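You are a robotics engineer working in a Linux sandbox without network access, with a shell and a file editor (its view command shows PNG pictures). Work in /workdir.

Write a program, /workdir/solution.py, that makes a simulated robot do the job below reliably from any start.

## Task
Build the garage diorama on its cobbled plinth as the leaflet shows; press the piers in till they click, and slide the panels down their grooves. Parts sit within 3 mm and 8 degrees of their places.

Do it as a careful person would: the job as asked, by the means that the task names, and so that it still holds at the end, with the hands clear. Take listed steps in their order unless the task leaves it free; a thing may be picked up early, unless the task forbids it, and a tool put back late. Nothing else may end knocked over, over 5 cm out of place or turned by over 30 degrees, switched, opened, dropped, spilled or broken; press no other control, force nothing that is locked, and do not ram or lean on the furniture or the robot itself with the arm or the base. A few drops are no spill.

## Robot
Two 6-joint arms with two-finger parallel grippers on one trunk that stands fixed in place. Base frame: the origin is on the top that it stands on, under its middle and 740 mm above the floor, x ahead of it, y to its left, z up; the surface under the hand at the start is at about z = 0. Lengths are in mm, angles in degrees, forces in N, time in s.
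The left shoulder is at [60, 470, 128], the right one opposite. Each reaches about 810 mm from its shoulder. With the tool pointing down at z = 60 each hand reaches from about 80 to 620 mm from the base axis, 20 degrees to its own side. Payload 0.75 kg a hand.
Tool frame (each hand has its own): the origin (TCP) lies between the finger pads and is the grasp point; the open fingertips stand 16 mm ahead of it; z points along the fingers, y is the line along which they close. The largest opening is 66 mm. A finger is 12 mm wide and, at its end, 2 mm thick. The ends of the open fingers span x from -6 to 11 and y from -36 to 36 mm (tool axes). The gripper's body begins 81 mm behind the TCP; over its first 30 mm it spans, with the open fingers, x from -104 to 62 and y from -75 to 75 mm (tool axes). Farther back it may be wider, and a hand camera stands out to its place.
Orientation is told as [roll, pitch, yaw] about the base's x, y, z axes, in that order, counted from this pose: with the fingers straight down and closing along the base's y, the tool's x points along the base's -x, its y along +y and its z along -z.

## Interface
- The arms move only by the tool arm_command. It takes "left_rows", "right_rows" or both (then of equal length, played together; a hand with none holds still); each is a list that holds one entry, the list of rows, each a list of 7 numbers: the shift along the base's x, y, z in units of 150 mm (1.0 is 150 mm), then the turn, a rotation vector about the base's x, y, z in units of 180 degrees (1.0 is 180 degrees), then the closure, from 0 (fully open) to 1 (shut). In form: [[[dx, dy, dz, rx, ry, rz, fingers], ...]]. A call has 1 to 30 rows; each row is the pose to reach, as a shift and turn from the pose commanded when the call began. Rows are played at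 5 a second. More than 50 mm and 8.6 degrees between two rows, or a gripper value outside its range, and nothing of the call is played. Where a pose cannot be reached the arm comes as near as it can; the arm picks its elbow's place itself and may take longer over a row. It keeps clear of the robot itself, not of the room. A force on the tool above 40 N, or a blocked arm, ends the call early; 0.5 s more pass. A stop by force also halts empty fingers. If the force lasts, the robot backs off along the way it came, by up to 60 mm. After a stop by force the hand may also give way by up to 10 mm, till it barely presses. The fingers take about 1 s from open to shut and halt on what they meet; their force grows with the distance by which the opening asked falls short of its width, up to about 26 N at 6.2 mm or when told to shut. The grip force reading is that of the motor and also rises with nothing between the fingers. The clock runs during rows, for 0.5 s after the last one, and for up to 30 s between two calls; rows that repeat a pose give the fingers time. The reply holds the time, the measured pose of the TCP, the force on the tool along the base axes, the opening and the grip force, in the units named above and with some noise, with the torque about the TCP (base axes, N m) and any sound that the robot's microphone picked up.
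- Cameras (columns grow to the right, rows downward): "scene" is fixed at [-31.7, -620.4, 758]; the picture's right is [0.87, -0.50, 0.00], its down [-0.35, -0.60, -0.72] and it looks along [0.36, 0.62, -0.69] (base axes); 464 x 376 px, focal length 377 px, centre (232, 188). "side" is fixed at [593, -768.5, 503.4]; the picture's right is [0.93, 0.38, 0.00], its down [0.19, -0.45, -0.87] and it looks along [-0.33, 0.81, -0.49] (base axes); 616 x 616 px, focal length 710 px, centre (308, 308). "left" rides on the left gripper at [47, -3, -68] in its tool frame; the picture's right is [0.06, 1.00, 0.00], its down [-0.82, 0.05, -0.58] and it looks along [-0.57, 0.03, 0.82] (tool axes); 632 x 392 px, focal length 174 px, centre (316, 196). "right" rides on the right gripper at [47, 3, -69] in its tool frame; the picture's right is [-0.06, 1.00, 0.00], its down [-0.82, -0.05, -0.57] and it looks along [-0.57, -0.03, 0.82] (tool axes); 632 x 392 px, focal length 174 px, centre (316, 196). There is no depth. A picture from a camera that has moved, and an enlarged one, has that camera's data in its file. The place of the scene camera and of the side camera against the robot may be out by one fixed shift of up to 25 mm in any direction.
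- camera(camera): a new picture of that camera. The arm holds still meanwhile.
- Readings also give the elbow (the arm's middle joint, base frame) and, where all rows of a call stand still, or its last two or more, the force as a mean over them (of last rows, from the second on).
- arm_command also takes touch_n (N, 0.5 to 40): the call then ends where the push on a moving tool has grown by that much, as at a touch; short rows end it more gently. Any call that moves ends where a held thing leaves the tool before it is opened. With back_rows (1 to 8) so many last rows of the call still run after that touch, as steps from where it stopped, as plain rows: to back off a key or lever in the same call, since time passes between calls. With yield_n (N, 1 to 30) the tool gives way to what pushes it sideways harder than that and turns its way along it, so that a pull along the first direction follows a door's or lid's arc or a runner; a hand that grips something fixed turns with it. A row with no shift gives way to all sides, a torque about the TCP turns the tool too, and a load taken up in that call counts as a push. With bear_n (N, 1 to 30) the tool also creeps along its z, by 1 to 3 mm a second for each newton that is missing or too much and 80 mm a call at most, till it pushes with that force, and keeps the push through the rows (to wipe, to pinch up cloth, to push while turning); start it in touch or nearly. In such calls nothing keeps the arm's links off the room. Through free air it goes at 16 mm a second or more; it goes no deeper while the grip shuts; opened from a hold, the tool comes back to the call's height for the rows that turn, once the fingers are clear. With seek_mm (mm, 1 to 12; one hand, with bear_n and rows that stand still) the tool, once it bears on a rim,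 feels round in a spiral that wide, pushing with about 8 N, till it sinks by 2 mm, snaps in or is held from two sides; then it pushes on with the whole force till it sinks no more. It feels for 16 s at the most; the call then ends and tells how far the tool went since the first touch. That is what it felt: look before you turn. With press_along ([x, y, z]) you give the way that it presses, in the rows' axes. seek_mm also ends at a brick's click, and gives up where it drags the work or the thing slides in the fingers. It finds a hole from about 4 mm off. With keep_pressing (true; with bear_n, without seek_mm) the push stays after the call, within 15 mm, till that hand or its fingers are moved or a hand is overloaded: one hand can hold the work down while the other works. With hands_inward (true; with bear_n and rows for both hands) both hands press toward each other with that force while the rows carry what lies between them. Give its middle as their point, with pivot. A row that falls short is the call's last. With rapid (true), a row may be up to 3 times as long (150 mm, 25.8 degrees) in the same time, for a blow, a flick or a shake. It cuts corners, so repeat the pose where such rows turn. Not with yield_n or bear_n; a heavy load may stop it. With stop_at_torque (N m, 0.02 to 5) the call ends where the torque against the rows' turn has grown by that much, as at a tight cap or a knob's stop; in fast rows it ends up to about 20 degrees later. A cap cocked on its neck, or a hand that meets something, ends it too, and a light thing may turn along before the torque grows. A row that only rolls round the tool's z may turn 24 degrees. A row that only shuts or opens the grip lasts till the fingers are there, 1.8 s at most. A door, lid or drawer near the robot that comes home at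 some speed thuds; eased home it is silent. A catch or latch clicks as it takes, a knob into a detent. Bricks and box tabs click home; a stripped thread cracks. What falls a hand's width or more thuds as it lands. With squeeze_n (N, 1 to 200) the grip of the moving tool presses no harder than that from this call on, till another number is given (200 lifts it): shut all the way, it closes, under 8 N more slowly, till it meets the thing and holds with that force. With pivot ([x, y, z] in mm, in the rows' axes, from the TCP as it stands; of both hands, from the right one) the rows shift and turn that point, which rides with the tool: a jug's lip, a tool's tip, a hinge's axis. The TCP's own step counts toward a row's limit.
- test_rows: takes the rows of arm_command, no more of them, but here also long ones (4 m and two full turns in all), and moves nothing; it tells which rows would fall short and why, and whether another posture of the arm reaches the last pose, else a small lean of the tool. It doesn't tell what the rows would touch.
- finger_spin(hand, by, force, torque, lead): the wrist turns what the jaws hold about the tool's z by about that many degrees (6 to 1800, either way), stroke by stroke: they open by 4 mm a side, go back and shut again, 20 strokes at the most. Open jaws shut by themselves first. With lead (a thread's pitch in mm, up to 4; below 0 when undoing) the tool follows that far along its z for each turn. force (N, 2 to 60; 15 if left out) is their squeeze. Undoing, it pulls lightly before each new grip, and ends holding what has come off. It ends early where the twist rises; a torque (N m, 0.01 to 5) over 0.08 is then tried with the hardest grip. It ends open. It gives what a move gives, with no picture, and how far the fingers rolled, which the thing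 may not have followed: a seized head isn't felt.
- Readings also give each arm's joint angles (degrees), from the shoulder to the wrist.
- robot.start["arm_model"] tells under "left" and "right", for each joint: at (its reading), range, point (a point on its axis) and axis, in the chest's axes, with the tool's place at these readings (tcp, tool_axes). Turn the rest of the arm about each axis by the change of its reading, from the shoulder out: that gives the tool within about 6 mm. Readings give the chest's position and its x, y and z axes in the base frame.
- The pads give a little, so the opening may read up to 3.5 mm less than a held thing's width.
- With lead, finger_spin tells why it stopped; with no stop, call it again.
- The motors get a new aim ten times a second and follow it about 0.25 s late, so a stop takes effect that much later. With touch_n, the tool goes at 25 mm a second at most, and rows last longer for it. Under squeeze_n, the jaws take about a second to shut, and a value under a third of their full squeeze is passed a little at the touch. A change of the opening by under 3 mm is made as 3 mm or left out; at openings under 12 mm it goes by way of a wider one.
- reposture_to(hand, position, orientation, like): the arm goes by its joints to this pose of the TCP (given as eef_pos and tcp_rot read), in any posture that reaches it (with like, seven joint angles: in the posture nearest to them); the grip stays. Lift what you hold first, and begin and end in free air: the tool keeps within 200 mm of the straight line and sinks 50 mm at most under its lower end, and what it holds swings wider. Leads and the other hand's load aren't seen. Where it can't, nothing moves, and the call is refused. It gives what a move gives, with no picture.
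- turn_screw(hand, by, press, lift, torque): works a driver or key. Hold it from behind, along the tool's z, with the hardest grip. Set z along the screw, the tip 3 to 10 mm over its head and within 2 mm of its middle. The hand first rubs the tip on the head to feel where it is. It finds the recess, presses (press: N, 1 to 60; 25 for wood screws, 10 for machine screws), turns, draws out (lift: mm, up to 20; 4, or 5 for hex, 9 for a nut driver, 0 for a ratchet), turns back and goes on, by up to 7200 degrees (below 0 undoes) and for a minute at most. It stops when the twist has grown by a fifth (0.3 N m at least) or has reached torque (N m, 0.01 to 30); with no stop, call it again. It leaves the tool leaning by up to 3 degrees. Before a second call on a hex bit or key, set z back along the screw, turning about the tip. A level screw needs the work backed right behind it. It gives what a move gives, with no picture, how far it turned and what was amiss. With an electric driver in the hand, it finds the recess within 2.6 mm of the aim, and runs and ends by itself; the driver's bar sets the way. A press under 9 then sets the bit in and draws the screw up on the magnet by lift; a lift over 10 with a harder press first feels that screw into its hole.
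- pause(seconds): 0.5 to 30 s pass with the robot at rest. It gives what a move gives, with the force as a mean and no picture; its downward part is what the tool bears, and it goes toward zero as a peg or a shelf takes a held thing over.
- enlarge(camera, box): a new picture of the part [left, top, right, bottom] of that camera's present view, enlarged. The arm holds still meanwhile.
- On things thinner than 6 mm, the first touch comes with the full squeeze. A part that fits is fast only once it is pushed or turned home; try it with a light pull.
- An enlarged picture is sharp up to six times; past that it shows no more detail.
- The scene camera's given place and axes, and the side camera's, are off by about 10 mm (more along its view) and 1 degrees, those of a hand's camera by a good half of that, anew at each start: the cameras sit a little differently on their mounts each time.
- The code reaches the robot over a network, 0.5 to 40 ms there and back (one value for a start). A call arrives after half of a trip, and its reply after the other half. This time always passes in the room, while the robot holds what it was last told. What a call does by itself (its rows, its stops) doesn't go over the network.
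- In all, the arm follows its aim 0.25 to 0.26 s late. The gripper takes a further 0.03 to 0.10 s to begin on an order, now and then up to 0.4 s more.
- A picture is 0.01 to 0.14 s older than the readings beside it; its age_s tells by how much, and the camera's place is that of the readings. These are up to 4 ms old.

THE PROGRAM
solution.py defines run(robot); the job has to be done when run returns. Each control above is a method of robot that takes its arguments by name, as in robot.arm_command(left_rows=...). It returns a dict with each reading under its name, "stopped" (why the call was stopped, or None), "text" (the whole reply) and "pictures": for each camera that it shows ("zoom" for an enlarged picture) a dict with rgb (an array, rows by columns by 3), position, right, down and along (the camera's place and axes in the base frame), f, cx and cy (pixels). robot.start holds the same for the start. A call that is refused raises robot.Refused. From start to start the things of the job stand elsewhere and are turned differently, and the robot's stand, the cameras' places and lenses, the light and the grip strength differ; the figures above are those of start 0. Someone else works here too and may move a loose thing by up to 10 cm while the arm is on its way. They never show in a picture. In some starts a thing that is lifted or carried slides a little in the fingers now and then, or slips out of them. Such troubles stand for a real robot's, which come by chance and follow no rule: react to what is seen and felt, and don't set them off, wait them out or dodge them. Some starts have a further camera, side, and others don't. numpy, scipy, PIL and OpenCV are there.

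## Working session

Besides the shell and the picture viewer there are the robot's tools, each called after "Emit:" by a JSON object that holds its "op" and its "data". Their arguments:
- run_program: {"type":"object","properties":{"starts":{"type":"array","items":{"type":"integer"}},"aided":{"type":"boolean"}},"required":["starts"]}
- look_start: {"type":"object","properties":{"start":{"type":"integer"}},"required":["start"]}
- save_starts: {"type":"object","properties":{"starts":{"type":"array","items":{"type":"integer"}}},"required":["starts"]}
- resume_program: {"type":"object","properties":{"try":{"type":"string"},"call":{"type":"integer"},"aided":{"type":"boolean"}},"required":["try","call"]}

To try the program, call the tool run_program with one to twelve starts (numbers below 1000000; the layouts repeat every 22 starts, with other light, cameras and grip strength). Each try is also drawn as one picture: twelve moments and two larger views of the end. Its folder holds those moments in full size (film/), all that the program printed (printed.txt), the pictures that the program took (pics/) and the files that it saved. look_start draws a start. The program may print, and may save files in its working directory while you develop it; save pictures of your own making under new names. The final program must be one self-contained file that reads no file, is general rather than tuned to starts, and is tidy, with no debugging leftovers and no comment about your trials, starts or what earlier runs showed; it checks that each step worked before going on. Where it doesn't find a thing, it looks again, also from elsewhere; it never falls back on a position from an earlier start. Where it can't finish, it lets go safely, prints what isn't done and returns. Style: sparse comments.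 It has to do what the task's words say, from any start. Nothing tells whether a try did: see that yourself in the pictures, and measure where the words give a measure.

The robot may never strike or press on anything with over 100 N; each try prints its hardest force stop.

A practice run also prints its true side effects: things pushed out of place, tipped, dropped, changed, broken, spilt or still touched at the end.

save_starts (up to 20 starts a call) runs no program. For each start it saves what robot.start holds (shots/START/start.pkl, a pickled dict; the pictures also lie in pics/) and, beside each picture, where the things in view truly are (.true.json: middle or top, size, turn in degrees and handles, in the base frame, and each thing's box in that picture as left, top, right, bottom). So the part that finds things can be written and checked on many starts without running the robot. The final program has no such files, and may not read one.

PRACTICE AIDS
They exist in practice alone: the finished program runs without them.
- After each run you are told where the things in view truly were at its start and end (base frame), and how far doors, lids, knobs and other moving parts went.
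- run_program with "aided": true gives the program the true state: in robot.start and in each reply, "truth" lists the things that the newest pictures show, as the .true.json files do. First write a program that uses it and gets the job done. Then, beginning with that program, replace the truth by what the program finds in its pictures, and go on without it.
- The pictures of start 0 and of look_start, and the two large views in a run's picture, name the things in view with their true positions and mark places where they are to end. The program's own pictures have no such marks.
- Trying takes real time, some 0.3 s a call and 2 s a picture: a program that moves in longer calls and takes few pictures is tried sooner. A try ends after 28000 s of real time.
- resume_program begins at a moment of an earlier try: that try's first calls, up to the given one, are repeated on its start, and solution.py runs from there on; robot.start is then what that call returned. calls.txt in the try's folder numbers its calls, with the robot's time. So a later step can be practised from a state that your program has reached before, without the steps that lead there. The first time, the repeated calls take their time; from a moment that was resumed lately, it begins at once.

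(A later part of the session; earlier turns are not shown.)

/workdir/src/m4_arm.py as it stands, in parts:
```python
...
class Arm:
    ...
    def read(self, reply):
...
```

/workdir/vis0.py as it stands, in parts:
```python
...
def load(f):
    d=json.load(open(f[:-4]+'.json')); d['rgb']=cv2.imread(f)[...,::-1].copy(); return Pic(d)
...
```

```bash
cd /workdir && cat > dev/t_rel.py <<'EOF'
exec(open('/workdir/dev/lib.py').read())
import sys, pickle
np.set_printoptions(suppress=True, linewidth=220, precision=2)
run=sys.argv[1]; n0,n1=int(sys.argv[2]),int(sys.argv[3])
L=pickle.load(open('runs/%s/log.pkl'%run,'rb'))
prev=None
for e in L:
    if n0<=e['n']<=n1:
        r=e['reply']; a=e['args']
        h='left' if 'left_rows' in a or a.get('hand')=='left' or a.get('camera')=='left' else 'right'
        if e['name'] in('enlarge','camera'): print(e['n'],e['name']); continue
        p=np.array(r[h+'_eef_pos']); rows=a.get(h+'_rows',[[[0]*7]])[0]
        print(e['n'],e['name'][:5],h[0],len(rows),np.array(rows[-1][:3])*150,'cl %.2f'%rows[-1][6],'|',p,'d',p-prev if prev is not None else '',np.array(r[h+'_tcp_rot']),'w',r[h+'_width'],'F',np.array(r[h+'_contact_force']),'t',r['time'])
        prev=p
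EOF
export OMP_NUM_THREADS=1; for r in "410 424" "710 722" "1000 1013" "1170 1183"; do python3 dev/t_rel.py 034_start149 $r; echo; done
```

```text
410 enlarge
411 arm_c l 11 [ -40.17 -203.22  -19.27] cl 1.00 | [280.2  41.5  54.1] d  [  1.2   1.4 -89.1] w 2.9 F [ 0.3 -1.3  4.3] t 591.6
412 enlarge
413 arm_c l 3 [ 0.24  0.06 -8.9 ] cl 1.00 | [280.6  40.7  44.8] d [ 0.4 -0.8 -9.3] [  1.2   1.5 -89.1] w 2.9 F [-0.1 -0.9  4. ] t 592.9
414 repos l 1 [0 0 0] cl 0.00 | [280.9  41.3  42.5] d [ 0.3  0.6 -2.3] [  1.2   1.7 -89.2] w 2.9 F [-4.   6.7  1. ] t 593.6
415 repos l 1 [0 0 0] cl 0.00 | [281.2  39.9  42.4] d [ 0.3 -1.4 -0.1] [  1.3   1.4 -89.2] w 2.9 F [ 0.8 -2.5 -6.5] t 594.4
416 repos l 1 [0 0 0] cl 0.00 | [281.3  39.3  44.8] d [ 0.1 -0.6  2.4] [  1.4   1.1 -89.2] w 2.9 F [ 3.9 -5.6 -4.7] t 595.1
417 repos l 1 [0 0 0] cl 0.00 | [281.3  39.8  45.7] d [0.  0.5 0.9] [  1.4   1.2 -89.2] w 2.9 F [-1.8  3.9  1.9] t 595.9
418 repos l 1 [0 0 0] cl 0.00 | [281.  40.  43.] d [-0.3  0.2 -2.7] [  1.3   1.4 -89.2] w 2.9 F [-4.1  5.5  1.3] t 596.6
419 arm_c l 1 [-0.46  0.7  -5.32] cl 1.00 | [281.   39.7  40.8] d [ 0.  -0.3 -2.2] [  1.2   1.5 -89.2] w 2.9 F [-2.   2.9  5.5] t 597.3
420 arm_c l 3 [-0.24  0.48 -3.03] cl 1.00 | [281.1  39.6  40.8] d [ 0.1 -0.1  0. ] [  1.2   1.6 -89.2] w 2.9 F [-1.3  3.7  8.7] t 598.5
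421 arm_c l 1 [ 1.27 -2.76 13.48] cl 1.00 | [280.8  39.4  40.8] d [-0.3 -0.2  0. ] [  1.1   1.6 -89.2] w 2.9 F [-1.2  2.9 -2.3] t 599.2
422 arm_c l 1 [0. 0. 0.] cl 0.73 | [281.6  39.   40.6] d [ 0.8 -0.4 -0.2] [  1.3   1.4 -89.3] w 17.9 F [-1.4  1.8 -1.4] t 600.5
423 arm_c l 2 [0. 0. 0.] cl 0.73 | [281.6  39.   40.6] d [0. 0. 0.] [  1.3   1.4 -89.3] w 17.9 F [-0.7  2.5 -1. ] t 601.5
424 enlarge

710 repos l 1 [0 0 0] cl 0.00 | [281.7  35.3  46.7] d  [  1.5   7.  -88.4] w 2.9 F [-1.6  2.8 -1.8] t 839.5
711 arm_c l 1 [ -0.76   2.83 -12.81] cl 1.00 | [281.6  34.3  46.4] d [-0.1 -1.  -0.3] [  1.6   6.8 -88.4] w 2.9 F [-2.7  4.9  7.8] t 840.2
712 arm_c l 3 [-0.22  0.47 -3.06] cl 1.00 | [281.7  34.1  46.4] d [ 0.1 -0.2  0. ] [  1.5   6.9 -88.5] w 2.9 F [-0.9  4.1 10. ] t 841.4
713 arm_c l 3 [-0.23  0.48 -3.06] cl 1.00 | [281.9  34.   46.4] d [ 0.2 -0.1  0. ] [  1.5   7.  -88.6] w 2.9 F [-3.   5.6 13.6] t 842.5
714 arm_c l 3 [-0.24  0.5  -3.05] cl 1.00 | [281.9  33.9  46.3] d [ 0.  -0.1 -0.1] [  1.5   7.  -88.6] w 2.9 F [ 1.3 -1.2 20.7] t 843.6
715 arm_c l 3 [-0.24  0.52 -3.05] cl 1.00 | [282.   33.8  46.3] d [ 0.1 -0.1  0. ] [  1.5   7.  -88.6] w 2.9 F [-1.6  2.5 19.6] t 844.8
716 arm_c l 3 [-0.25  0.53 -3.05] cl 1.00 | [282.3  33.6  46.4] d [ 0.3 -0.2  0.1] [  1.4   7.2 -88.6] w 2.9 F [-6.5 12.8 20.1] t 845.9
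717 arm_c l 1 [ 2.6  -5.94 27.76] cl 1.00 | [282.4  33.6  46.4] d [0.1 0.  0. ] [  1.5   7.2 -88.6] w 2.9 F [-0.3  0.   0.7] t 846.6
718 arm_c l 1 [0. 0. 0.] cl 0.89 | [282.6  32.6  46.1] d [ 0.2 -1.  -0.3] [  1.6   6.9 -88.6] w 7.7 F [  5.8 -11.3  -0.4] t 847.5
719 arm_c l 3 [0. 0. 0.] cl 0.89 | [282.6  32.7  46.1] d [0.  0.1 0. ] [  1.6   6.9 -88.6] w 7.7 F [  4.6 -10.4   0.4] t 848.6
720 arm_c l 1 [0. 0. 0.] cl 0.73 | [282.3  32.5  46.1] d [-0.3 -0.2  0. ] [  1.5   6.9 -88.6] w 17.6 F [ 4.2 -7.6 -0.8] t 849.6
721 arm_c l 2 [0. 0. 0.] cl 0.73 | [282.3  32.5  46.1] d [0. 0. 0.] [  1.5   6.9 -88.6] w 17.6 F [ 3.4 -6.9 -1.5] t 850.5
722 enlarge

1000 repos l 1 [0 0 0] cl 0.00 | [281.7  31.7  47.6] d  [  1.3   5.  -88.4] w 2.9 F [ 0.7 -1.7 -1. ] t 1085.4
1001 repos l 1 [0 0 0] cl 0.00 | [280.7  32.9  47.5] d [-1.   1.2 -0.1] [  1.4   4.7 -88.5] w 2.9 F [  6.1 -13.7  -1.9] t 1086.1
1002 repos l 1 [0 0 0] cl 0.00 | [281.9  32.9  47.5] d [1.2 0.  0. ] [  1.7   4.6 -88.3] w 2.9 F [ 3.1 -5.1  3. ] t 1086.8
1003 repos l 1 [0 0 0] cl 0.00 | [281.1  33.6  47.6] d [-0.8  0.7  0.1] [  1.5   4.8 -88.7] w 2.9 F [-2.6  4.4 -1.8] t 1087.6
1004 arm_c l 1 [ -0.27   2.01 -13.01] cl 1.00 | [280.7  33.3  47.2] d [-0.4 -0.3 -0.4] [  1.4   4.9 -88.7] w 2.9 F [-5.5 11.7  9.5] t 1088.3
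1005 arm_c l 3 [-0.22  0.47 -3.06] cl 1.00 | [280.8  33.2  47.2] d [ 0.1 -0.1  0. ] [  1.4   4.9 -88.7] w 2.9 F [-1.   2.4 13.1] t 1089.4
1006 arm_c l 3 [-0.23  0.49 -3.06] cl 1.00 | [281.2  33.   47.2] d [ 0.4 -0.2  0. ] [  1.3   5.1 -88.9] w 2.9 F [-1.6  4.5 16.4] t 1090.5
1007 arm_c l 3 [-0.24  0.51 -3.06] cl 1.00 | [281.4  32.6  46.8] d [ 0.2 -0.4 -0.4] [  1.4   5.  -88.9] w 2.9 F [-3.4  9.6 18.6] t 1091.7
1008 arm_c l 3 [-0.25  0.52 -3.05] cl 1.00 | [281.5  32.3  46.8] d [ 0.1 -0.3  0. ] [  1.3   5.  -88.9] w 2.9 F [-5.3 10.1 19.8] t 1092.8
1009 arm_c l 3 [-0.26  0.54 -3.05] cl 1.00 | [281.7  32.2  47.1] d [ 0.2 -0.1  0.3] [  1.4   5.1 -89. ] w 2.9 F [-6.4 15.3 22.6] t 1093.9
1010 arm_c l 1 [ 2.67 -5.75 27.94] cl 1.00 | [281.7  32.2  47. ] d [ 0.   0.  -0.1] [  1.4   5.1 -89. ] w 2.9 F [ 0.6 -0.9  1.5] t 1094.7
1011 arm_c l 1 [0. 0. 0.] cl 0.73 | [281.5  32.1  47. ] d [-0.2 -0.1  0. ] [  1.3   5.1 -89. ] w 17.9 F [ 0.   0.3 -1.4] t 1095.6
1012 arm_c l 2 [0. 0. 0.] cl 0.73 | [281.5  32.1  47. ] d [0. 0. 0.] [  1.3   5.1 -89. ] w 17.9 F [-0.3 -0.7 -1.2] t 1096.5
1013 enlarge

1170 repos l 1 [0 0 0] cl 0.00 | [281.8  31.6  47.7] d  [  1.5   5.  -88.4] w 2.9 F [ 0.9 -3.1 -0.4] t 1232.6
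1171 repos l 1 [0 0 0] cl 0.00 | [281.8  30.7  47.6] d [ 0.  -0.9 -0.1] [  1.5   4.8 -88.3] w 2.9 F [ 3.5 -4.9  1.6] t 1233.3
1172 arm_c l 1 [ -0.35   2.26 -12.55] cl 1.00 | [281.9  30.5  47.4] d [ 0.1 -0.2 -0.2] [  1.4   4.9 -88.4] w 2.9 F [-4.7 10.6  6.4] t 1234.0
1173 arm_c l 3 [-0.22  0.46 -3.09] cl 1.00 | [281.9  30.4  47.4] d [ 0.  -0.1  0. ] [  1.4   4.9 -88.4] w 2.9 F [-0.3  1.3 12.2] t 1235.2
1174 arm_c l 3 [-0.23  0.48 -3.08] cl 1.00 | [282.   30.3  47.4] d [ 0.1 -0.1  0. ] [  1.4   4.9 -88.4] w 2.9 F [-4.7 10.3 13.8] t 1236.3
1175 arm_c l 3 [-0.24  0.5  -3.08] cl 1.00 | [282.1  30.2  47.4] d [ 0.1 -0.1  0. ] [  1.4   4.9 -88.4] w 2.9 F [-3.3  6.3 17.7] t 1237.4
1176 arm_c l 3 [-0.24  0.51 -3.08] cl 1.00 | [282.3  30.1  47.5] d [ 0.2 -0.1  0.1] [  1.4   4.9 -88.4] w 2.9 F [-5.8 10.4 19.7] t 1238.5
1177 arm_c l 3 [-0.25  0.53 -3.07] cl 1.00 | [282.6  29.8  47.4] d [ 0.3 -0.3 -0.1] [  1.3   5.  -88.4] w 2.9 F [-5.9 13.8 21.4] t 1239.7
1178 arm_c l 1 [ 2.79 -5.08 27.86] cl 1.00 | [282.7  29.8  47.4] d [0.1 0.  0. ] [  1.3   5.  -88.4] w 2.9 F [ 0.2 -0.6  0.1] t 1240.4
1179 arm_c l 1 [0. 0. 0.] cl 0.89 | [282.4  29.7  47.4] d [-0.3 -0.1  0. ] [  1.2   5.  -88.4] w 7.7 F [ 0.9 -0.8 -1.5] t 1241.3
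1180 arm_c l 3 [0. 0. 0.] cl 0.89 | [282.4  29.7  47.4] d [0. 0. 0.] [  1.2   5.  -88.4] w 7.7 F [-0.2 -1.  -0.1] t 1242.4
1181 arm_c l 1 [0. 0. 0.] cl 0.73 | [282.2  29.6  47.4] d [-0.2 -0.1  0. ] [  1.2   4.9 -88.4] w 17.6 F [-2.4  6.7 -1.5] t 1243.8
1182 arm_c l 2 [0. 0. 0.] cl 0.73 | [282.2  29.6  47.4] d [0. 0. 0.] [  1.2   4.9 -88.4] w 17.6 F [-3.2  6.5 -1.3] t 1244.7
1183 enlarge
```

```bash
cd /workdir && grep -n -A22 "MOVE yard" runs/033_start149/trace.txt | head -70 | cut -c1-170; echo; grep -n -A22 "MOVE yard" runs/033_start148/trace.txt | head -70 | cut -c1-170
```

```text
207: 403  578.2 MOVE yard panel left cost 0.0 [-40. 235.  23.] lean 0 az -90 -> [-75.  30.   5.] lean 0 az -90 STATION 
208- 405  583.9    fit#97 approach 0.47 [-0.18  0.12 -0.03 -0.09 -0.01  0.14]
209- 406  585.3         settle True 0 [-0.04  0.06  0.22 -0.06  0.09 -0.11] q3 119
210- 410  588.0    fit#98 measure 0.44 [-0.02  0.04  0.16  0.    0.15  0.1 ]
211- 410  588.0    took w 2.9 [-0.21  0.04 -0.46  0.    0.09  0.1 ]
212- 412  591.1    fit#99 measure 0.45 [-0.06 -0.02  0.28 -0.    0.15  0.12]
213- 414  593.2         settle True 1 [-0.25  0.14  0.81  0.01 -0.13 -0.14] q3 81
214- 416  595.2    touch False aim [0. 0. 0.] off [ 0.45 -0.77 -0.09 -0.05  0.07  0.14] Fz 7 calls 3
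215- 420  599.2    fit#100 confirm 0.24 [ 0.55 -1.76  0.08 -0.41  0.18  0.8 ]
216- 420  599.2    fit#101 confirm 0.24 [ 0.61 -1.39  0.   -0.37  0.21  0.73]
217- 420  599.2    fit#102 confirm 0.23 [ 0.64 -1.01  0.04 -0.04  0.23  0.59]
218: 420  599.2 MOVE yard panel right cost 0.0 [-74.  28.  23.] lean 30 az 90 -> [110. -39.  29.] lean 30 az 90 goal 
219- 423  610.2    fit#103 approach 0.18 [ 0.71  0.15 -0.03  0.12  0.1   0.64]
220- 423  610.2    fit#104 approach 0.24 [-4.87  0.21  0.01  0.6   1.77  0.47]
221- 423  610.2    TROUBLE in approach the yard panel has moved
222- 423  610.2    GIVE BACK False
223- 440  643.5 searched [-224. -123.   77.  178.] 6 views; missing []
224- 440  643.5       roof [ 162.5 -389.1   27. ] up [ 0.04 -0.03  1.  ] yaw -72 fit 0.50
225- 440  643.5       drum [-149.8 -115.6   18.4] up [ 0. -0.  1.] yaw -1 fit 0.57
226- 440  643.5       chimney [ -22.7 -250.8   22.1] up [ 0. -0.  1.] yaw 74 fit 0.57
227- 440  643.5       drum [-267.9  -43.1   13.5] up [ 0. -0.  1.] yaw -3 fit 0.59
228- 440  643.5       pump [ -30.1 -289.5   36.9] up [ 0.01 -0.    1.  ] yaw 177 fit 0.45
229- 440  643.5       yard panel [-39.5 355.   23. ] up [-0.02  0.    1.  ] yaw 0 fit 0.46
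230- 440  643.5       lantern [ -30.  -359.5   58.2] up [0. 0. 1.] yaw 4 fit 0.47
231- 440  643.5       yard panel [ 62.8 -71.1  46.9] up [-0.  0.  1.] yaw 87 fit 0.36
232: 440  643.5 MOVE yard panel right cost 0.0 [ 63. -71.  47.] lean 25 az 177 -> [110. -39.  29.] lean 25 az -90 goal 
233- 444  658.8    fit#105 approach 0.37 [-1.32 -1.64 -0.05  0.06 -0.04  3.04]
234- 445  660.2         settle True 0 [ 0.53 -0.35  0.61  0.11 -0.12 -0.08] q3 78
235- 446  661.1    TROUBLE in take the fingers miss the yard panel
236- 446  661.1    GIVE BACK False
237- 476  715.9 searched [ -95. -223.  211.   78.] 12 views; missing ['yard panel']
238- 476  715.9       roof [ 162.5 -389.1   27. ] up [ 0.04 -0.03  1.  ] yaw -72 fit 0.50
239- 476  715.9       drum [-149.8 -115.6   18.4] up [ 0. -0.  1.] yaw -1 fit 0.57
240- 476  715.9       chimney [ -22.7 -250.8   22.1] up [ 0. -0.  1.] yaw 74 fit 0.57
241- 476  715.9       drum [-267.9  -43.1   13.5] up [ 0. -0.  1.] yaw -3 fit 0.59
242- 476  715.9       pump [ -30.1 -289.5   36.9] up [ 0.01 -0.    1.  ] yaw 177 fit 0.45
243- 476  715.9       yard panel [-39.5 355.   23. ] up [-0.02  0.    1.  ] yaw 0 fit 0.46
244- 476  715.9       lantern [ -30.  -359.5   58.2] up [0. 0. 1.] yaw 4 fit 0.47
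245: 476  715.9 MOVE yard panel left cost 0.0 [-40. 355.  23.] lean 10 az 90 -> [-75.  30.   5.] lean 10 az -90 STATION 
246- 479  727.5    fit#106 approach 0.42 [-0.28  0.21  0.06  0.03  0.06 -0.19]
247- 480  728.9         settle True 0 [ 0.28 -0.   -0.08  0.02 -0.17 -0.23] q3 130
248- 484  731.5    fit#107 measure 0.54 [-0.41  0.01  0.18 -0.04 -0.27  0.14]
249- 484  731.5    took w 2.9 [ 0.17  0.01 -0.16 -0.04 -0.09  0.14]
250- 487  739.4    fit#108 measure 0.44 [-0.43 -0.09  0.21 -0.05 -0.29  0.33]
251- 490  742.2         settle True 2 [-0.01  0.35 -0.54 -0.17 -0.23  0.14] q3 90
252- 496  748.5    touch False aim [0. 0. 0.] off [ 1.92 -5.04  3.65 -0.46 -0.07 -0.12] Fz 21 calls 8
253- 500  751.7    fit#109 confirm 0.31 [ 1.15 -0.71  0.12  0.46  1.68  0.07]
254- 500  751.7    fit#110 confirm 0.29 [ 1.64 -0.15  0.17 -0.04  0.59  0.77]
255- 500  751.7    fit#111 confirm 0.33 [ 1.46 -3.95  0.63 -0.19  0.93  0.75]
256: 500  751.7 MOVE yard panel right cost 0.0 [-74.  29.  23.] lean 25 az -90 -> [110. -39.  29.] lean 25 az -90 goal 
257- 503  761.1    fit#112 approach 0.27 [ 0.85  0.99  0.05 -0.03  0.05 -0.37]
258- 503  761.1    fit#113 approach 0.25 [ 0.8   1.16  0.03 -0.02  0.22 -0.5 ]
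259- 503  761.1    TROUBLE in approach the yard panel has moved
260- 503  761.1    GIVE BACK False
261- 520  798.8 searched [-224. -125.   76.  179.] 6 views; missing []
262- 520  798.8       roof [ 162.5 -389.1   27. ] up [ 0.04 -0.03  1.  ] yaw -72 fit 0.50
263- 520  798.8       drum [-149.8 -115.6   18.4] up [ 0. -0.  1.] yaw -1 fit 0.57
264- 520  798.8       chimney [ -22.7 -250.8   22.1] up [ 0. -0.  1.] yaw 74 fit 0.57
265- 520  798.8       drum [-267.9  -43.1   13.5] up [ 0. -0.  1.] yaw -3 fit 0.59
266- 520  798.8       pump [ -30.1 -289.5   36.9] up [ 0.01 -0.    1.  ] yaw 177 fit 0.45
267- 520  798.8       lantern [ -30.  -359.5   58.2] up [0. 0. 1.] yaw 4 fit 0.47
268- 520  798.8       yard panel [-73.  25.  25.] up [-0.  0.  1.] yaw -0 fit 0.39
269- 520  798.8       yard panel [52.  89.2 47.5] up [ 0. -0.  1.] yaw 62 fit 0.41
270: 520  798.8 MOVE yard panel right cost 0.0 [-73.  25.  25.] lean 30 az 90 -> [110. -39.  29.] lean 30 az 90 goal 
271- 523  813.1    fit#114 approach 0.34 [ 0.76 -0.74  0.01 -0.03  0.1  -0.17]
272- 524  814.5         settle True 0 [ 0.47 -0.15  0.1  -0.15  0.16 -0.3 ] q3 88
273- 528  817.1    fit#115 measure 0.30 [-2.02 -0.18 -0.26 -0.02 -0.33 -0.27]
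274- 528  817.1    took w 2.9 [-2.16 -0.18 -0.99 -0.02 -0.17 -0.27]
275- 530  820.3    fit#116 measure 0.41 [-2.22 -0.17 -0.2  -0.02 -0.51 -0.28]
276- 532  820.3    fit#117 track 0.69 [-0.14 -0.52  0.08 -0.   -0.02  0.12]

215: 442  610.0 MOVE yard panel left cost 0.0 [-39. 235.  23.] lean 5 az 90 -> [-15.  45.  29.] lean 5 az 60 STATION 
216- 444  615.2    fit#96 approach 0.38 [-0.39  0.15 -0.01 -0.03  0.19 -0.33]
217- 445  616.6         settle True 0 [ 0.73  0.57 -0.81  0.02 -0.13  0.24] q3 117
218- 449  619.3    fit#97 measure 0.39 [-0.65 -0.09 -0.05  0.04 -0.11 -0.19]
219- 449  619.3    took w 2.7 [-1.42 -0.09  0.74  0.04 -0.23 -0.19]
220- 451  623.0    fit#98 measure 0.44 [-0.71 -0.14 -0.05  0.07 -0.21 -0.24]
221- 453  625.2         settle True 1 [-0.03  0.34 -0.18 -0.01 -0.17 -0.17] q3 71
222- 455  627.1    touch False aim [0. 0. 0.] off [-0.65  0.39  0.06  0.04 -0.12  0.1 ] Fz 7 calls 3
223- 459  630.2    fit#99 confirm 0.13 [-2.85  2.14  0.18  0.02  0.76 -1.85]
224- 459  630.2    fit#100 confirm 0.13 [-3.01  1.4   0.04  0.55  0.96 -1.97]
225- 459  630.2    fit#101 confirm 0.15 [-1.87  2.44  0.6   0.83  1.09 -2.62]
226- 465  640.9    fit#102 confirm 0.11 [-4.79  1.04 -0.42 -0.37  1.42 -0.29]
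227- 465  640.9    fit#103 confirm 0.07 [-2.58  0.66  0.22  0.15  0.38  0.31]
228- 465  640.9    fit#104 confirm 0.07 [-1.49  1.77  0.18 -0.08  0.47 -1.09]
229- 465  640.9    TROUBLE in confirm the yard panel is not where it was put
230- 465  640.9    GIVE BACK False
231- 496  702.9 searched [-165. -106.  174.  220.] 12 views; missing ['yard panel']
232- 496  702.9       roof [  89.3 -371.    29. ] up [ 0. -0.  1.] yaw -68 fit 0.56
233- 496  702.9       chimney [ 179.  -243.3   17. ] up [0. 0. 1.] yaw 91 fit 0.61
234- 496  702.9       drum [ -74.7 -217.8   18. ] up [-0. -0.  1.] yaw -5 fit 0.58
235- 496  702.9       drum [ -83.8 -187.8   18. ] up [ 0. -0.  1.] yaw 3 fit 0.58
236- 496  702.9       lantern [ -29.8 -359.7   58.2] up [0. 0. 1.] yaw 9 fit 0.59
237- 496  702.9       pump [ -29.8 -289.7   36.9] up [-0. -0.  1.] yaw 180 fit 0.53
--
239: 496  702.9 MOVE yard panel left cost 0.0 [-40. 355.  23.] lean 5 az 90 -> [-15.  45.  29.] lean 5 az 60 STATION 
240- 499  717.6    fit#105 approach 0.47 [-0.21  0.84  0.02  0.1  -0.1  -0.43]
241- 500  719.0         settle True 0 [ 0.21 -0.21 -0.16 -0.08  0.08 -0.22] q3 131
242- 504  721.7    fit#106 measure 0.54 [ 0.01 -0.27 -0.02  0.13 -0.1  -0.12]
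243- 504  721.7    took w 2.7 [ 0.48 -0.27  0.    0.13 -0.02 -0.12]
244- 506  726.2    fit#107 measure 0.48 [ 0.   -0.27 -0.04  0.16 -0.15 -0.12]
245- 509  729.0         settle True 2 [-0.25 -0.32  0.88 -0.31 -0.02  0.15] q3 71
246- 511  730.8    touch False aim [0. 0. 0.] off [-0.75 -0.08 -0.21 -0.29 -0.14 -0.12] Fz 6 calls 4
247- 515  734.5    fit#108 confirm 0.27 [-0.07 -0.45 -0.28  0.61  0.17  0.38]
248- 515  734.5    fit#109 confirm 0.34 [-0.35 -1.04 -0.21  0.94  0.26  0.39]
249- 515  734.5    fit#110 confirm 0.37 [-0.5  -1.67 -0.29  1.28  0.14  0.32]
250- 521  745.1    fit#111 confirm 0.42 [ 0.29 -0.93  0.2  -0.21 -0.27 -0.08]
251- 521  745.1    fit#112 confirm 0.42 [ 0.29 -0.95 -3.39 -0.31 -0.32 -0.09]
252- 521  745.1    fit#113 confirm 0.20 [ 0.34 -0.87 -0.28  1.63  1.6  -0.31]
253: 521  745.1 MOVE yard panel right cost 0.0 [-15.  44.  47.] lean 30 az 60 -> [110. -39.  29.] lean 30 az 90 goal 
254- 524  756.1    fit#114 approach 0.50 [-0.13  0.13 -0.13  0.16 -0.2  -0.11]
255- 525  757.5         settle True 0 [-0.01 -0.47 -1.42 -0.1   0.19  0.05] q3 78
256- 529  760.1    fit#115 measure 0.59 [-0.09  0.02  0.14 -0.01 -0.22 -0.09]
257- 529  760.1    took w 2.7 [ 0.74  0.02  0.73 -0.01 -0.13 -0.09]
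258- 531  763.1    fit#116 measure 0.59 [-0.13  0.04  0.17 -0.02 -0.31 -0.13]
259- 533  763.1    fit#117 track 0.69 [-0.   -0.49 -0.05  0.01  0.01  0.02]
260- 537  767.5         settle True 3 [ 0.02 -0.19  1.13  0.32 -0.04 -0.37] q3 56
261- 540  769.4    touch True aim [0. 0. 0.] off [-0.4  -0.2  -4.71  0.44 -0.22  0.24] Fz -3 calls 6
262- 542  771.7         settle True 1 [ 0.05  0.11  0.86  0.48 -0.13 -0.07] q3 60
263- 543  772.6    !!  heard: pop
264- 544  772.6    touch True aim [0. 0. 0.] off [-0.86 -0.29 -2.94  0.6  -0.22 -0.03] Fz -0 calls 3
265- 545  774.9    !!  heard: pop
266- 546  776.0    slide True [-1.54 -2.02  0.24 -0.41  0.28 -0.06] F [13.4  9.7  1.9] unlatched 2
267- 551  779.2    fit#118 track 0.62 [ 1.    1.03 -0.16 -0.02  0.01  0.22]
268- 551  779.2    fit#119 confirm 0.66 [ 0.51  0.06  0.17  0.07 -0.66 -0.42]
269- 551  779.2    fit#120 confirm 0.57 [ 0.17 -1.05 -0.71 -0.48 -0.61 -0.5 ]
270- 551  779.2    fit#121 confirm 0.34 [-0.25  0.08 -0.1  -0.05 -0.56 -0.46]
271- 554  784.9         settle True 0 [ 0.46  0.3   0.11 -0.02  0.01 -0.35] q3 71
272- 559  789.8    press [111. -78.  69.] 2 -> 2
273- 563  794.3         settle True 1 [ 0.36  0.47 -0.23  0.55 -0.3  -0.31] q3 59
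274- 564  795.0    !!  heard: snap
275- 565  796.7    press [110.   2.  97.] 2 -> 1
```

```bash
cd /workdir && export OMP_NUM_THREADS=1; python3 dev/t_rel.py 033_start149 411 421; echo; python3 dev/t_rel.py 033_start148 450 460; echo;  python3 dev/t_rel.py 033_start148 506 516; ls runs; grep -c STATION runs/*/trace.txt
```

```text
411 arm_c l 11 [ -39.89 -203.24  -19.21] cl 1.00 | [280.   41.3  54.4] d  [  1.5   0.9 -89.3] w 2.9 F [ 0.1 -0.6  4.6] t 591.1
412 enlarge
413 arm_c l 3 [ 0.45  0.16 -8.93] cl 1.00 | [280.7  41.7  45.1] d [ 0.7  0.4 -9.3] [  1.2   0.8 -89. ] w 2.9 F [0.  0.4 3.7] t 592.5
414 repos l 1 [0 0 0] cl 0.00 | [281.3  40.6  43.2] d [ 0.6 -1.1 -1.9] [  1.3   0.6 -89. ] w 2.9 F [-2.2  3.3  1.8] t 593.2
415 arm_c l 1 [-0.54  1.15 -5.2 ] cl 1.00 | [281.1  40.6  40.7] d [-0.2  0.  -2.5] [  1.2   0.8 -89.1] w 2.9 F [-2.4  6.2  4.2] t 594.1
416 arm_c l 3 [-0.24  0.48 -3.03] cl 1.00 | [281.2  40.5  40.7] d [ 0.1 -0.1  0. ] [  1.2   0.9 -89. ] w 2.9 F [-5.7  9.8  7.3] t 595.2
417 arm_c l 1 [ 1.   -2.29 12.16] cl 1.00 | [281.3  40.8  40.8] d [0.1 0.3 0.1] [  1.3   1.  -89.1] w 2.9 F [-2.4  6.3 -2.4] t 595.9
418 arm_c l 1 [0. 0. 0.] cl 0.73 | [281.6  41.   40.8] d [0.3 0.2 0. ] [  1.4   1.1 -89.2] w 17.9 F [-3.4  6.8 -2.6] t 597.7
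419 arm_c l 5 [ 1.26 -0.87 33.54] cl 0.73 | [282.7  40.   66. ] d [ 1.1 -1.  25.2] [  1.4   1.1 -89.1] w 17.9 F [ 0.8 -2.3 -4.9] t 599.2
420 enlarge
421 arm_c l 23 [-19.42 381.31 147.45] cl 0.73 | [264.7 416.5 231.6] d [-18.  376.5 165.6] [ 2.  -0.2  1.5] w 17.9 F [ 6.1 -3.7  4.4] t 604.7

450 arm_c l 14 [  22.38 -187.25    4.62] cl 1.00 | [341.2  60.9  81.3] d  [ 0.1 -6.2 59.3] w 2.7 F [ 2.2 -2.9  4.4] t 623.0
451 enlarge
452 arm_c l 4 [ 0.21  0.11 -9.01] cl 1.00 | [341.8  61.2  70.9] d [  0.6   0.3 -10.4] [ 0.1 -6.1 59.3] w 2.7 F [ 1.3 -2.7  4.3] t 624.5
453 repos l 1 [0 0 0] cl 0.00 | [342.4  60.6  68.7] d [ 0.6 -0.6 -2.2] [ 0.1 -6.1 59.3] w 2.7 F [-3.2  5.   2.2] t 625.2
454 arm_c l 1 [-0.98  0.74 -5.75] cl 1.00 | [342.4  60.7  65.4] d [ 0.   0.1 -3.3] [ 0.4 -6.2 59.2] w 2.7 F [-4.8  6.9  3.8] t 626.0
455 arm_c l 3 [-0.2   0.31 -3.  ] cl 1.00 | [342.5  60.6  65.4] d [ 0.1 -0.1  0. ] [ 0.4 -6.3 59.2] w 2.7 F [-1.5  2.9  6.9] t 627.1
456 arm_c l 1 [ 1.08 -1.54 12.81] cl 1.00 | [342.4  60.7  65.3] d [-0.1  0.1 -0.1] [ 0.4 -6.3 59.2] w 2.7 F [ 1.7 -3.3 -1. ] t 627.8
457 arm_c l 1 [0. 0. 0.] cl 0.73 | [342.4  60.7  65.3] d [0. 0. 0.] [ 0.4 -6.3 59.2] w 17.9 F [ 2.7 -2.3 -2.1] t 628.7
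458 arm_c l 5 [ 0.2  -0.95 32.92] cl 0.73 | [342.7  59.8  90.1] d [ 0.3 -0.9 24.8] [ 0.3 -6.3 59. ] w 17.9 F [ 0.3  0.  -6.5] t 630.2
459 enlarge
460 arm_c l 22 [-29.04 -36.62  40.05] cl 0.00 | [316.   18.  148.6] d [-26.7 -41.8  58.5] [  1.8 -24.8 -46.2] w 65.5 F [ 0.7 -1.2  4. ] t 635.5

506 enlarge
507 arm_c l 3 [ 0.24  0.1  -9.02] cl 1.00 | [343.2  61.1  70.9] d  [ 0.2 -6.4 59.2] w 2.7 F [ 1.2 -2.7  3.8] t 727.5
508 repos l 1 [0 0 0] cl 0.00 | [343.7  62.2  69.3] d [ 0.5  1.1 -1.6] [ 0.1 -6.7 59.2] w 2.7 F [ 4.  -8.2  1.7] t 728.2
509 repos l 1 [0 0 0] cl 0.00 | [343.4  62.7  67.1] d [-0.3  0.5 -2.2] [ 0.2 -6.7 59.1] w 2.7 F [-3.7  7.1  1.6] t 729.0
510 arm_c l 1 [ 0.47  0.25 -5.51] cl 1.00 | [343.5  62.5  64.6] d [ 0.1 -0.2 -2.5] [ 0.4 -6.8 59.1] w 2.7 F [-3.   3.5  4.7] t 729.7
511 arm_c l 3 [-0.2   0.31 -2.98] cl 1.00 | [343.6  62.4  64.6] d [ 0.1 -0.1  0. ] [ 0.5 -6.9 59.1] w 2.7 F [-7.4 10.8  6.2] t 730.8
512 arm_c l 1 [ 1.14 -1.78 12.72] cl 1.00 | [343.6  62.3  64.5] d [ 0.  -0.1 -0.1] [ 0.5 -6.9 59.1] w 2.7 F [ 2.  -4.3  2.3] t 731.6
513 arm_c l 1 [0. 0. 0.] cl 0.73 | [343.9  61.9  64.4] d [ 0.3 -0.4 -0.1] [ 0.4 -6.8 59.1] w 17.9 F [ 4.3 -6.9  1.8] t 732.9
514 arm_c l 5 [ 0.47 -1.3  34.21] cl 0.73 | [343.8  61.5  89.1] d [-0.1 -0.4 24.7] [ 0.5 -7.  59.4] w 17.9 F [-0.3  0.4 -6.6] t 734.5
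515 enlarge
516 arm_c l 22 [-30.24 -38.15  39.28] cl 0.00 | [314.5  20.5 148.1] d [-29.3 -41.   59. ] [  1.5 -24.6 -46.2] w 65.5 F [-0.9 -1.7  5.2] t 739.8
002_start1
004_start2
005_start2
006_start2
007_start2
007_start9
008_start9
009_start9
010_start2
010_start9
011_start2
011_start9
012_start2
013_start2
014_start2
015_start2
016_start2
017_start2
018_start0
018_start1
018_start3
018_start4
018_start5
018_start6
018_start7
018_start8
019_start2
020_start0
021_start0
022_start0
023_start0
023_start1
023_start3
024_start0
025_start0
026_start111
026_start113
026_start117
026_start118
028_start133
028_start134
028_start139
029_start136
029_start137
029_start138
029_start151
030_start141
030_start142
030_start143
030_start144
030_start145
031_start134
032_start141
033_start146
033_start147
033_start148
033_start149
033_start150
033_start152
034_start149
runs/020_start0/trace.txt:0
runs/021_start0/trace.txt:0
runs/022_start0/trace.txt:0
runs/023_start0/trace.txt:1
runs/023_start1/trace.txt:0
runs/023_start3/trace.txt:0
runs/024_start0/trace.txt:0
runs/025_start0/trace.txt:1
runs/026_start111/trace.txt:0
runs/026_start113/trace.txt:4
runs/026_start117/trace.txt:3
runs/026_start118/trace.txt:3
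runs/028_start133/trace.txt:4
runs/028_start134/trace.txt:2
runs/028_start139/trace.txt:9
runs/029_start136/trace.txt:6
runs/029_start137/trace.txt:2
runs/029_start138/trace.txt:3
runs/029_start151/trace.txt:3
runs/030_start141/trace.txt:2
runs/030_start142/trace.txt:2
runs/030_start143/trace.txt:3
runs/030_start144/trace.txt:2
runs/030_start145/trace.txt:3
runs/031_start134/trace.txt:5
runs/032_start141/trace.txt:2
runs/033_start146/trace.txt:2
runs/033_start147/trace.txt:3
runs/033_start148/trace.txt:3
runs/033_start149/trace.txt:4
runs/033_start150/trace.txt:3
runs/033_start152/trace.txt:5
runs/034_start149/trace.txt:1
```

```bash
cd /workdir && cat src/m6_plan.py
```

```text
MAP_LOW, MAP_CELL, MAP_SIZE = np.array([-540.0, -780.0]), 1.5, (640, 1040)
MARGINS = (1.5, 4.0, 9.0, 18.0)
FINGER_COSTS, BODY_COSTS, TRAVEL_COSTS = (np.inf, 0.4, 0.1, 0), (np.inf, np.inf, 1.0, 0.3), (np.inf, 20, 4, 0.5)
PAD_MIDDLE, FINGERTIP = 2.3, 16.0
ARM_BASE = Shape([turned([(230, 0), (230, 50)], HAND_PAINT), turned([(170, 0), (170, 240)], HAND_PAINT)])
MAST = Shape([turned([(105, 0), (105, 45)], HAND_PAINT), turned([(70, 0), (70, 900)], HAND_PAINT)])


def map_points():
    return MAP_LOW + np.indices(MAP_SIZE).transpose(1, 2, 0) * MAP_CELL


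def map_index(points):
    cells = np.clip(((points[..., :2] - MAP_LOW) / MAP_CELL + 0.5).astype(np.int32), 0, np.array(MAP_SIZE) - 1)
    return cells[..., 0] * MAP_SIZE[1] + cells[..., 1]


def disc(radius):
    return cv2.getStructuringElement(cv2.MORPH_ELLIPSE, (2 * round(radius / MAP_CELL) + 1,) * 2)


def bare_ground(views):
    """Where some view shows the bare mat or the bare table."""
    points = map_points()[::2, ::2]
    beyond = (np.abs(points) - MAT_HALF).max(2)
    points, bare = np.dstack([points, MAT_TOP * (beyond < 0)]), np.abs(beyond) < 4
    for view in views:
        clear = view.clear[..., None] > 0.9
        masks = cv2.erode((np.dstack(mat_and_wood(view)) & clear).astype(np.uint8), np.ones((3, 3)))
        seen = cv2.remap(masks, view.project(points).astype(np.float32), None, cv2.INTER_NEAREST)
        bare |= (np.where(beyond < 0, seen[..., 0], seen[..., 1]) > 0) & (unit(points - view.T[:3, 3])[..., 2] < -0.3)
    return cv2.morphologyEx(bare.astype(np.uint8).repeat(2, 0).repeat(2, 1), cv2.MORPH_CLOSE, disc(3)) > 0


class Terrain:
    """The height of all that stands on the table, widened by several margins."""

    def __init__(self, things, ground):
        height = ground.copy()
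        for thing in things:
            corners = apply(thing.T, thing.shape.corners)
            low, high = (divmod(map_index(p), MAP_SIZE[1]) for p in (corners.min(0) - 2, corners.max(0) + 2))
            patch = height[low[0]:high[0] + 1, low[1]:high[1] + 1]
            points = MAP_LOW + (np.indices(patch.shape).reshape(2, -1).T + low) * MAP_CELL
            eye = np.r_[thing.middle[:2], 1e5]
            rays = unit(np.c_[points, np.zeros(len(points))] - eye)
            np.maximum(patch, (eye[2] + thing.shape.cast(thing.T, eye, rays)[0] * rays[:, 2]).reshape(patch.shape), patch)
        self.levels = [(cv2.dilate(height, disc(margin)) + margin).ravel() for margin in MARGINS]

    def cost(self, poses, points, prices):
        """For each pose, the price of the least margin that the points fall within."""
        world = np.einsum("nij,pj->npi", poses[:, :3, :3].astype(np.float32), points.astype(np.float32), optimize=True)
        world += poses[:, None, :3, 3].astype(np.float32)
        index, cost, near = map_index(world), np.zeros(len(poses)), np.arange(len(poses))
        for level, price in zip(self.levels[::-1], prices[::-1]):
            near = near[(world[near, :, 2] < level[index[near]]).any(1)]
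            cost[near] = price
        return cost

    def hand_cost(self, poses, opening):
        fingers, body = hand_points(opening)
        cost = self.cost(poses, body, BODY_COSTS)
        free = cost < np.inf
        cost[free] += self.cost(poses[free], fingers, FINGER_COSTS)
        return cost


@functools.lru_cache(None)
def hand_points(opening):
    """Points on the fingers, and points on and in the rest of the hand."""
    fingers, body = (Shape(solids) for solids in (hand_shape(opening).solids[:2], hand_shape(opening).solids[2:]))
    inner = body.filled(22.0)
    return (np.r_[fingers.corners, fingers.marks[::4, 0]],
            np.r_[body.corners, body.marks[::4, 0], inner[body.outside(inner).min(1) < 0]])


class Grasps:
    """The ways to hold a kind of part, as poses of the tool in the part's frame."""

    def __init__(self, kind):
        rows = []
        for across, width, point, least, most in kind.holds:
            opening = int(max(width, min(np.ptp(kind.corners @ across), 22)) + 13)
            closed = np.concatenate(hand_points(round(width)))
            leans = np.arange(-most, most + 1, 7.5 if most > 60 else 5)
            for lean, (beyond, cost) in itertools.product(leans, [(7.5, 0), (4.5, 0.4), (2, 2)][:1 + len(kind.rests)]):
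                R = pointing(math.atan2(-across[0], across[1]), lean * DEG)
                G = pose(point - R @ [PAD_MIDDLE, 0, FINGERTIP - beyond], R)
                if abs(lean) >= least and kind.outside(apply(G, closed)).min() > -1.3:
                    rows.append((G, width, opening, cost))
        self.poses, self.widths, self.openings, self.costs = (np.array(column) for column in zip(*rows))
        ends = [np.eye(4)] + [pose(kind.height * Z, rot_y(math.pi))] * (kind is DRUM)
        self.turns = np.array([end @ pose(R=rot_z(2 * math.pi * k / kind.turns)) for end in ends for k in range(kind.turns)])
        self.kind = kind

    def headroom(self, T, tools):
        """How far the tool must rise for its fingertips to clear the part."""
        return np.maximum(apply(T, self.kind.corners)[:, 2].max() - tools[..., 2, 3] + FINGERTIP + 8, 22)

    def prices(self, arm, T, terrain, rise=0.0, fussy=1.0):
        """The cost of each grasp of a part at T, for each of the part's like turns."""
        tools = T @ self.turns[:, None] @ self.poses
        above = tools.copy()
        above[..., 2, 3] += np.maximum(self.headroom(T, tools), rise)
        lean = np.arccos(np.clip(-tools[..., 2, 2], -1, 1)) / DEG
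        askew = np.abs(tools[..., 2, 1])
        cost = np.maximum(fussy * arm.strain(tools), arm.strain(above)) + fussy * (lean / 60) ** 2
        cost += self.costs / 2 + 6 * askew
        cost += 0.5 * np.maximum(tools[..., 2, 0], 0)
        cost[(lean > 76) | (askew > askew.min(0).max() + 0.1) | (askew > 0.6)] = np.inf
        for opening in set(self.openings):
            these = (cost < np.inf) & (self.openings == opening)
            cost[these] += terrain.hand_cost(tools[these], opening)
        return cost


grasps_of = functools.lru_cache(None)(Grasps)


class Move:
    """One arm's carrying of a part to a pose, with the tool at grasp in the part's frame."""

    def __init__(self, arm, grasps, index, turn, start, target, final):
        self.arm, self.start, self.target, self.final = arm, start, target, final
        self.grasp, self.turn = grasps.poses[index], turn
        self.width, self.opening = grasps.widths[index], grasps.openings[index]


def plan(arms, part, goal, entry, terrain, stations, failed):
    """The first move of the cheapest way to bring a part to its goal, if need be by setting it down between."""
    grasps = grasps_of(part.shape)

    def prices(T, *more):
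        table = np.array([grasps.prices(arm, T, terrain, *more) for arm in arms])
        for move in failed:
            if norm(move.start - part.middle) < 15:
                table[arms.index(move.arm)] += grasps.poses[:, :3, 2] @ move.grasp[:3, 2] > 0.93
        return table.min(1), table.argmin(1)

    (source, source_turn), stops = prices(part.T), [(goal, *prices(goal, entry + 14, 2.0))]
    onward, toll = stops[0][1][None], 2 + 0.012 * part.shape.slenderness ** 2
    if (source + onward).min() > toll + 0.5:
        stops += [(T, *prices(T)) for T in stations()]
        costs = np.array([cost for _, cost, _ in stops])
        onward = np.where(np.arange(len(stops))[:, None, None] == 0, costs, np.inf)
        for _ in range(3):
            onward[1:] = costs[1:] + (costs[1:] + onward.min(0)).min((1, 2), keepdims=True) + toll
    total = source + onward
    stop, side, index = np.unravel_index(total.argmin(), total.shape)
    if total.min() == np.inf:
        return None
    T, _, turn = stops[stop]
    first, last = grasps.turns[[source_turn[side, index], turn[side, index]]]
    return Move(arms[side], grasps, index, first, part.middle, T @ last, stop == 0)


def routes(arm, q):
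    """Ways to joint positions, each with a toll: direct, then higher and higher, then round about."""
    start, end = arm.tool()[2, 3], arm.tool(q)[2, 3]
    for height in (-1, 30, 70, 120, 180):
        top = max(start, end) + height if height > 0 else 0
        up, over = arm.raised(arm.q, top - start), arm.raised(q, top - end)
        yield height / 200, [arm.q, up, over, q]
    for aside in np.random.default_rng(0).normal(size=(60, 6)) * 30 * DEG:
        via = (up + over) / 2 + aside
        if arm.strain(arm.tool(via)) < np.inf and np.abs(arm.joints_for(arm.tool(via)) - via).max() < DEG:
            yield 2 + norm(aside), [arm.q, up, via, over, q]


def travel(arm, q, terrain):
    """Moves to joint positions, with the hand and its load clear of the terrain."""
    points = np.concatenate([*hand_points(round(arm.opening)), arm.load])
    ends = np.array([arm.tool(), arm.tool(q)])
    best, way = np.inf, None
    for toll, stops in routes(arm, q):
        if toll < best:
            path = [p for a, b in zip(stops, stops[1:]) if b is not a for p in arm.sweep(a, b)]
            poses = np.array([arm.tool(a + (b - a) * k / 3) for a, b in zip([arm.q, *path], path) for k in (1, 2, 3)])
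            aside = norm((poses[:, None] - ends)[..., :2, [0, 2, 3]] * [60, 100, 1]).max(-1).min(1) > 5
            cost = toll + terrain.cost(poses[aside], points, TRAVEL_COSTS).max(initial=0)
            best, way = (cost, path) if cost < best else (best, way)
        elif best < 5:
            break
    if way is None:
        raise Trouble("the %s arm finds no free way" % arm.name)
    arm.follow(way)


def sight(eyes, lens, clear, points):
    """For cameras and points: how well each is seen, and from which of six sides."""
    local = np.einsum("npi,nij->npj", points - eyes[:, None, :3, 3], eyes[:, :3, :3])
    uv = local[..., :2] / np.maximum(local[..., 2:], 1) * lens.f + lens.c
    u, v = np.moveaxis(np.clip(uv, 0, lens.size - 1).astype(int), -1, 0)
    way = unit(points - eyes[:, None, :3, 3])
    worth = lens.inside(uv, 6) * clear[v, u] * np.minimum(200 / norm(local), 1.2) * np.clip(-way[..., 2] * 2.5 - 0.5, 0, 1)
    worth *= np.clip(0.4 + 1.5 * norm(way[..., :2]), 0, 1)
    return worth, (np.arctan2(way[..., 1], way[..., 0]) * 3 / math.pi % 6).astype(int) % 6


def viewpoints(arm, points, terrain, views, count):
    """Joint positions from which the hand's camera adds most to what the views show of some points."""
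    seen, index = np.zeros((len(points), 6)), np.arange(len(points))
    for view in views:
        worth, side = (a[0] for a in sight(view.T[None], view, view.clear, points))
        seen[index, side] = np.maximum(seen[index, side], worth)
    low, high = np.maximum(points.min(0)[:2] - 130, FIELD[0]), np.minimum(points.max(0)[:2] + 130, FIELD[1])
    turns = [pointing(yaw * DEG, tilt * DEG) for yaw in range(0, 360, 45) for tilt in (0, 25)]
    poses = np.array([pose((x, y, z), R) for x in np.arange(low[0], high[0], 65) for y in np.arange(low[1], high[1], 65)
                      for z in (150, 190) for R in turns])
    poses = poses[arm.strain(poses) < 1]
    poses = poses[terrain.cost(poses, np.concatenate([*hand_points(66), arm.load]), TRAVEL_COSTS) == 0]
    arm.lens.T, arm.lens.hand = arm.mount, Thing(hand_shape(66), np.eye(4))
    worth, side = sight(poses @ arm.mount, arm.lens, arm.lens.clear, points)
    chosen = []
    for _ in range(count if len(poses) else 0):
        gain = np.maximum(worth - seen[index, side], 0)
        best = (np.exp(-seen.sum(1)) * (1 - np.exp(-gain))).sum(1).argmax()
        if gain[best].max() > 0.1:
            seen[index, side[best]] += gain[best]
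            chosen.append(arm.joints_for(poses[best]))
    tour = [arm.q]
    while chosen:
        tour.append(chosen.pop(int(norm(np.array(chosen) - tour[-1]).argmin())))
    return tour[1:]
```

```bash
cd /workdir && export OMP_NUM_THREADS=1; sed -n 1,80p dev/lib.py
```

```text
import glob,pickle,time
exec(''.join(open(f).read() for f in sorted(glob.glob('/workdir/src/m*.py'))))
np.set_printoptions(suppress=True,linewidth=220,precision=2)
def obj(cls,d):
    o=cls.__new__(cls); o.__dict__.update(d); return o
def load_survey(run):
    D=pickle.load(open(run+'/survey.pkl','rb'))
    arms=[obj(Arm,a) for a in D['arms']]
    return arms,[fix(obj(View,v),arms[v['camera']=='right'].tool(v['q'])) for v in D['views']]
def fix(v,tool):
    v.level=float(np.log(np.percentile(v.rgb[::4,::4].mean(2),85)+6)); v.hand=Thing(hand_shape(round(min(getattr(v,'opening',66)+1,66))),tool); return v
def load_mosaic(f):
    v=obj(View,pickle.load(open(f+'.pkl','rb'))); v.rgb=np.ascontiguousarray(cv2.imread(f+'.png')[...,::-1]); return fix(v,v.tool)
def show(im,name='v/a.png'): cv2.imwrite('/workdir/'+name,im[...,::-1])
def rect(v,O,U,V,ur,vr,s=10,tick=5,label=''):
    """plane O+u U+v V, u to the right, v up"""
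    u=np.arange(ur[0]*s,ur[1]*s+1)/s; w=np.arange(vr[1]*s,vr[0]*s-1,-1)/s
    Pn=np.array(O,float)+u[None,:,None]*np.array(U,float)+w[:,None,None]*np.array(V,float)
    uv=v.project(Pn).astype(np.float32); im=cv2.remap(v.rgb,uv[...,0],uv[...,1],cv2.INTER_CUBIC)
    im=cv2.copyMakeBorder(im,14,16,26,4,cv2.BORDER_CONSTANT,value=(255,255,255)); F=cv2.FONT_HERSHEY_SIMPLEX
    for a in range(int(np.ceil(ur[0])),int(ur[1])+1):
        x=int(round((a-ur[0])*s))+26
        if a%tick==0: cv2.putText(im,str(a),(x-8,im.shape[0]-1),F,.33,(0,0,0))
        if a%tick==0 or s>=6: im[-16:-16+(6 if a%tick==0 else 3),x]=0
        if a%tick==0:
            for b in range(int(np.ceil(vr[0]/tick))*tick,int(vr[1])+1,tick):
                y=int(round((vr[1]-b)*s))+14; im[y-1:y+2,x]=(0,255,255); im[y,x-1:x+2]=(0,255,255)
    for b in range(int(np.ceil(vr[0])),int(vr[1])+1):
        y=int(round((vr[1]-b)*s))+14
        if b%tick==0: cv2.putText(im,str(b),(0,y+3),F,.3,(0,0,0))
        if b%tick==0 or s>=6: im[y,26-(5 if b%tick==0 else 2):26]=0
    cv2.putText(im,label,(28,11),F,.4,(200,0,0)); return im
def tile(ims,W=1560):
    rows=[[]]
    for im in ims:
        if sum(i.shape[1] for i in rows[-1])+im.shape[1]>W: rows.append([])
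        rows[-1].append(im)
    out=[]
    for r in rows:
        h=max(i.shape[0] for i in r); R=np.hstack([np.pad(i,((0,h-i.shape[0]),(0,0),(0,0)),constant_values=255) for i in r]); out.append(R)
    w=max(o.shape[1] for o in out)
    return np.vstack([np.pad(o,((0,0),(0,w-o.shape[1]),(0,0)),constant_values=255) for o in out])
def prect(v,T,O,U,V,*a,**k): return rect(v,apply(T,O),T[:3,:3]@np.array(U,float),T[:3,:3]@np.array(V,float),*a,**k)
def overlay(v,things,crop=None,scale=1,col=(0,255,255)):
    im=v.rgb.copy(); o=np.zeros(2)
    if crop is not None:
        uv=v.project(apply(crop.T,crop.shape.corners)); m=.12*(uv.max(0)-uv.min(0)).max()+4
        lo=np.clip(uv.min(0)-m,0,v.size-2).astype(int); hi=np.clip(uv.max(0)+m,lo+2,v.size).astype(int); im=im[lo[1]:hi[1],lo[0]:hi[0]]; o=lo
        if scale>20: scale=scale/max(im.shape[:2])
    im=cv2.resize(im,None,fx=scale,fy=scale,interpolation=cv2.INTER_CUBIC)
    for t in things:
        P=apply(t.T,t.shape.marks[:,0]); d=P-v.T[:3,3]; r=norm(d); ok=t.shape.cast(t.T,v.T[:3,3],d/r[:,None])[0]>r-.4
        ok&=((P-v.T[:3,3])@v.T[:3,2]>5)
        for p in ((v.project(P[ok])-o+.5)*scale-.5): 
            if abs(p).max()<1e4: cv2.circle(im,(int(p[0]*16),int(p[1]*16)),12,col,-1,cv2.LINE_AA,4)
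    return im
KINDS={p.kind.name:p.kind for p in PLACES}; KINDS['plinth']=PLINTH
def vload(d):
    d=dict(d); d['rgb']=cv2.imdecode(d['rgb'],1); v=obj(View,d); return fix(v,v.tool)
def tload(t): return Thing(KINDS[t[0]],t[1])
def load_fits(run):
    F=pickle.load(open('/workdir/runs/%s/fits.pkl'%run,'rb'))
    for f in F: f['views']=[vload(v) for v in f['views']]; f['others']=[tload(t) for t in f['others']]
    return F
def label(im,s): im=np.ascontiguousarray(im); cv2.putText(im,s,(4,14),cv2.FONT_HERSHEY_SIMPLEX,.45,(255,255,0),1,cv2.LINE_AA); return im
U6=np.array([1,1,1,57.3,57.3,57.3])
def load_search(run,k=1):
    D=pickle.load(open('/workdir/runs/%s/search%d.pkl'%(run,k),'rb')); return [vload(v) for v in D['views']],D
def scores(v,thing,others,scale=1):
    points,normal,paints,weight=outline(thing,v,others); uv=v.project(points)
    slope,score=edge_profiles(v,uv,normal,paints,.8); s=score[:,12:19].max(1)
    im=cv2.resize(v.rgb,None,fx=scale,fy=scale,interpolation=cv2.INTER_CUBIC)
    for p,a,w in zip((uv+.5)*scale,s,weight): cv2.circle(im,(int(p[0]),int(p[1])),3 if w>.5 else 1,(int(255*(1-min(1,a/.7))),int(255*min(1,a/.7)),0),-1)
    return im
```

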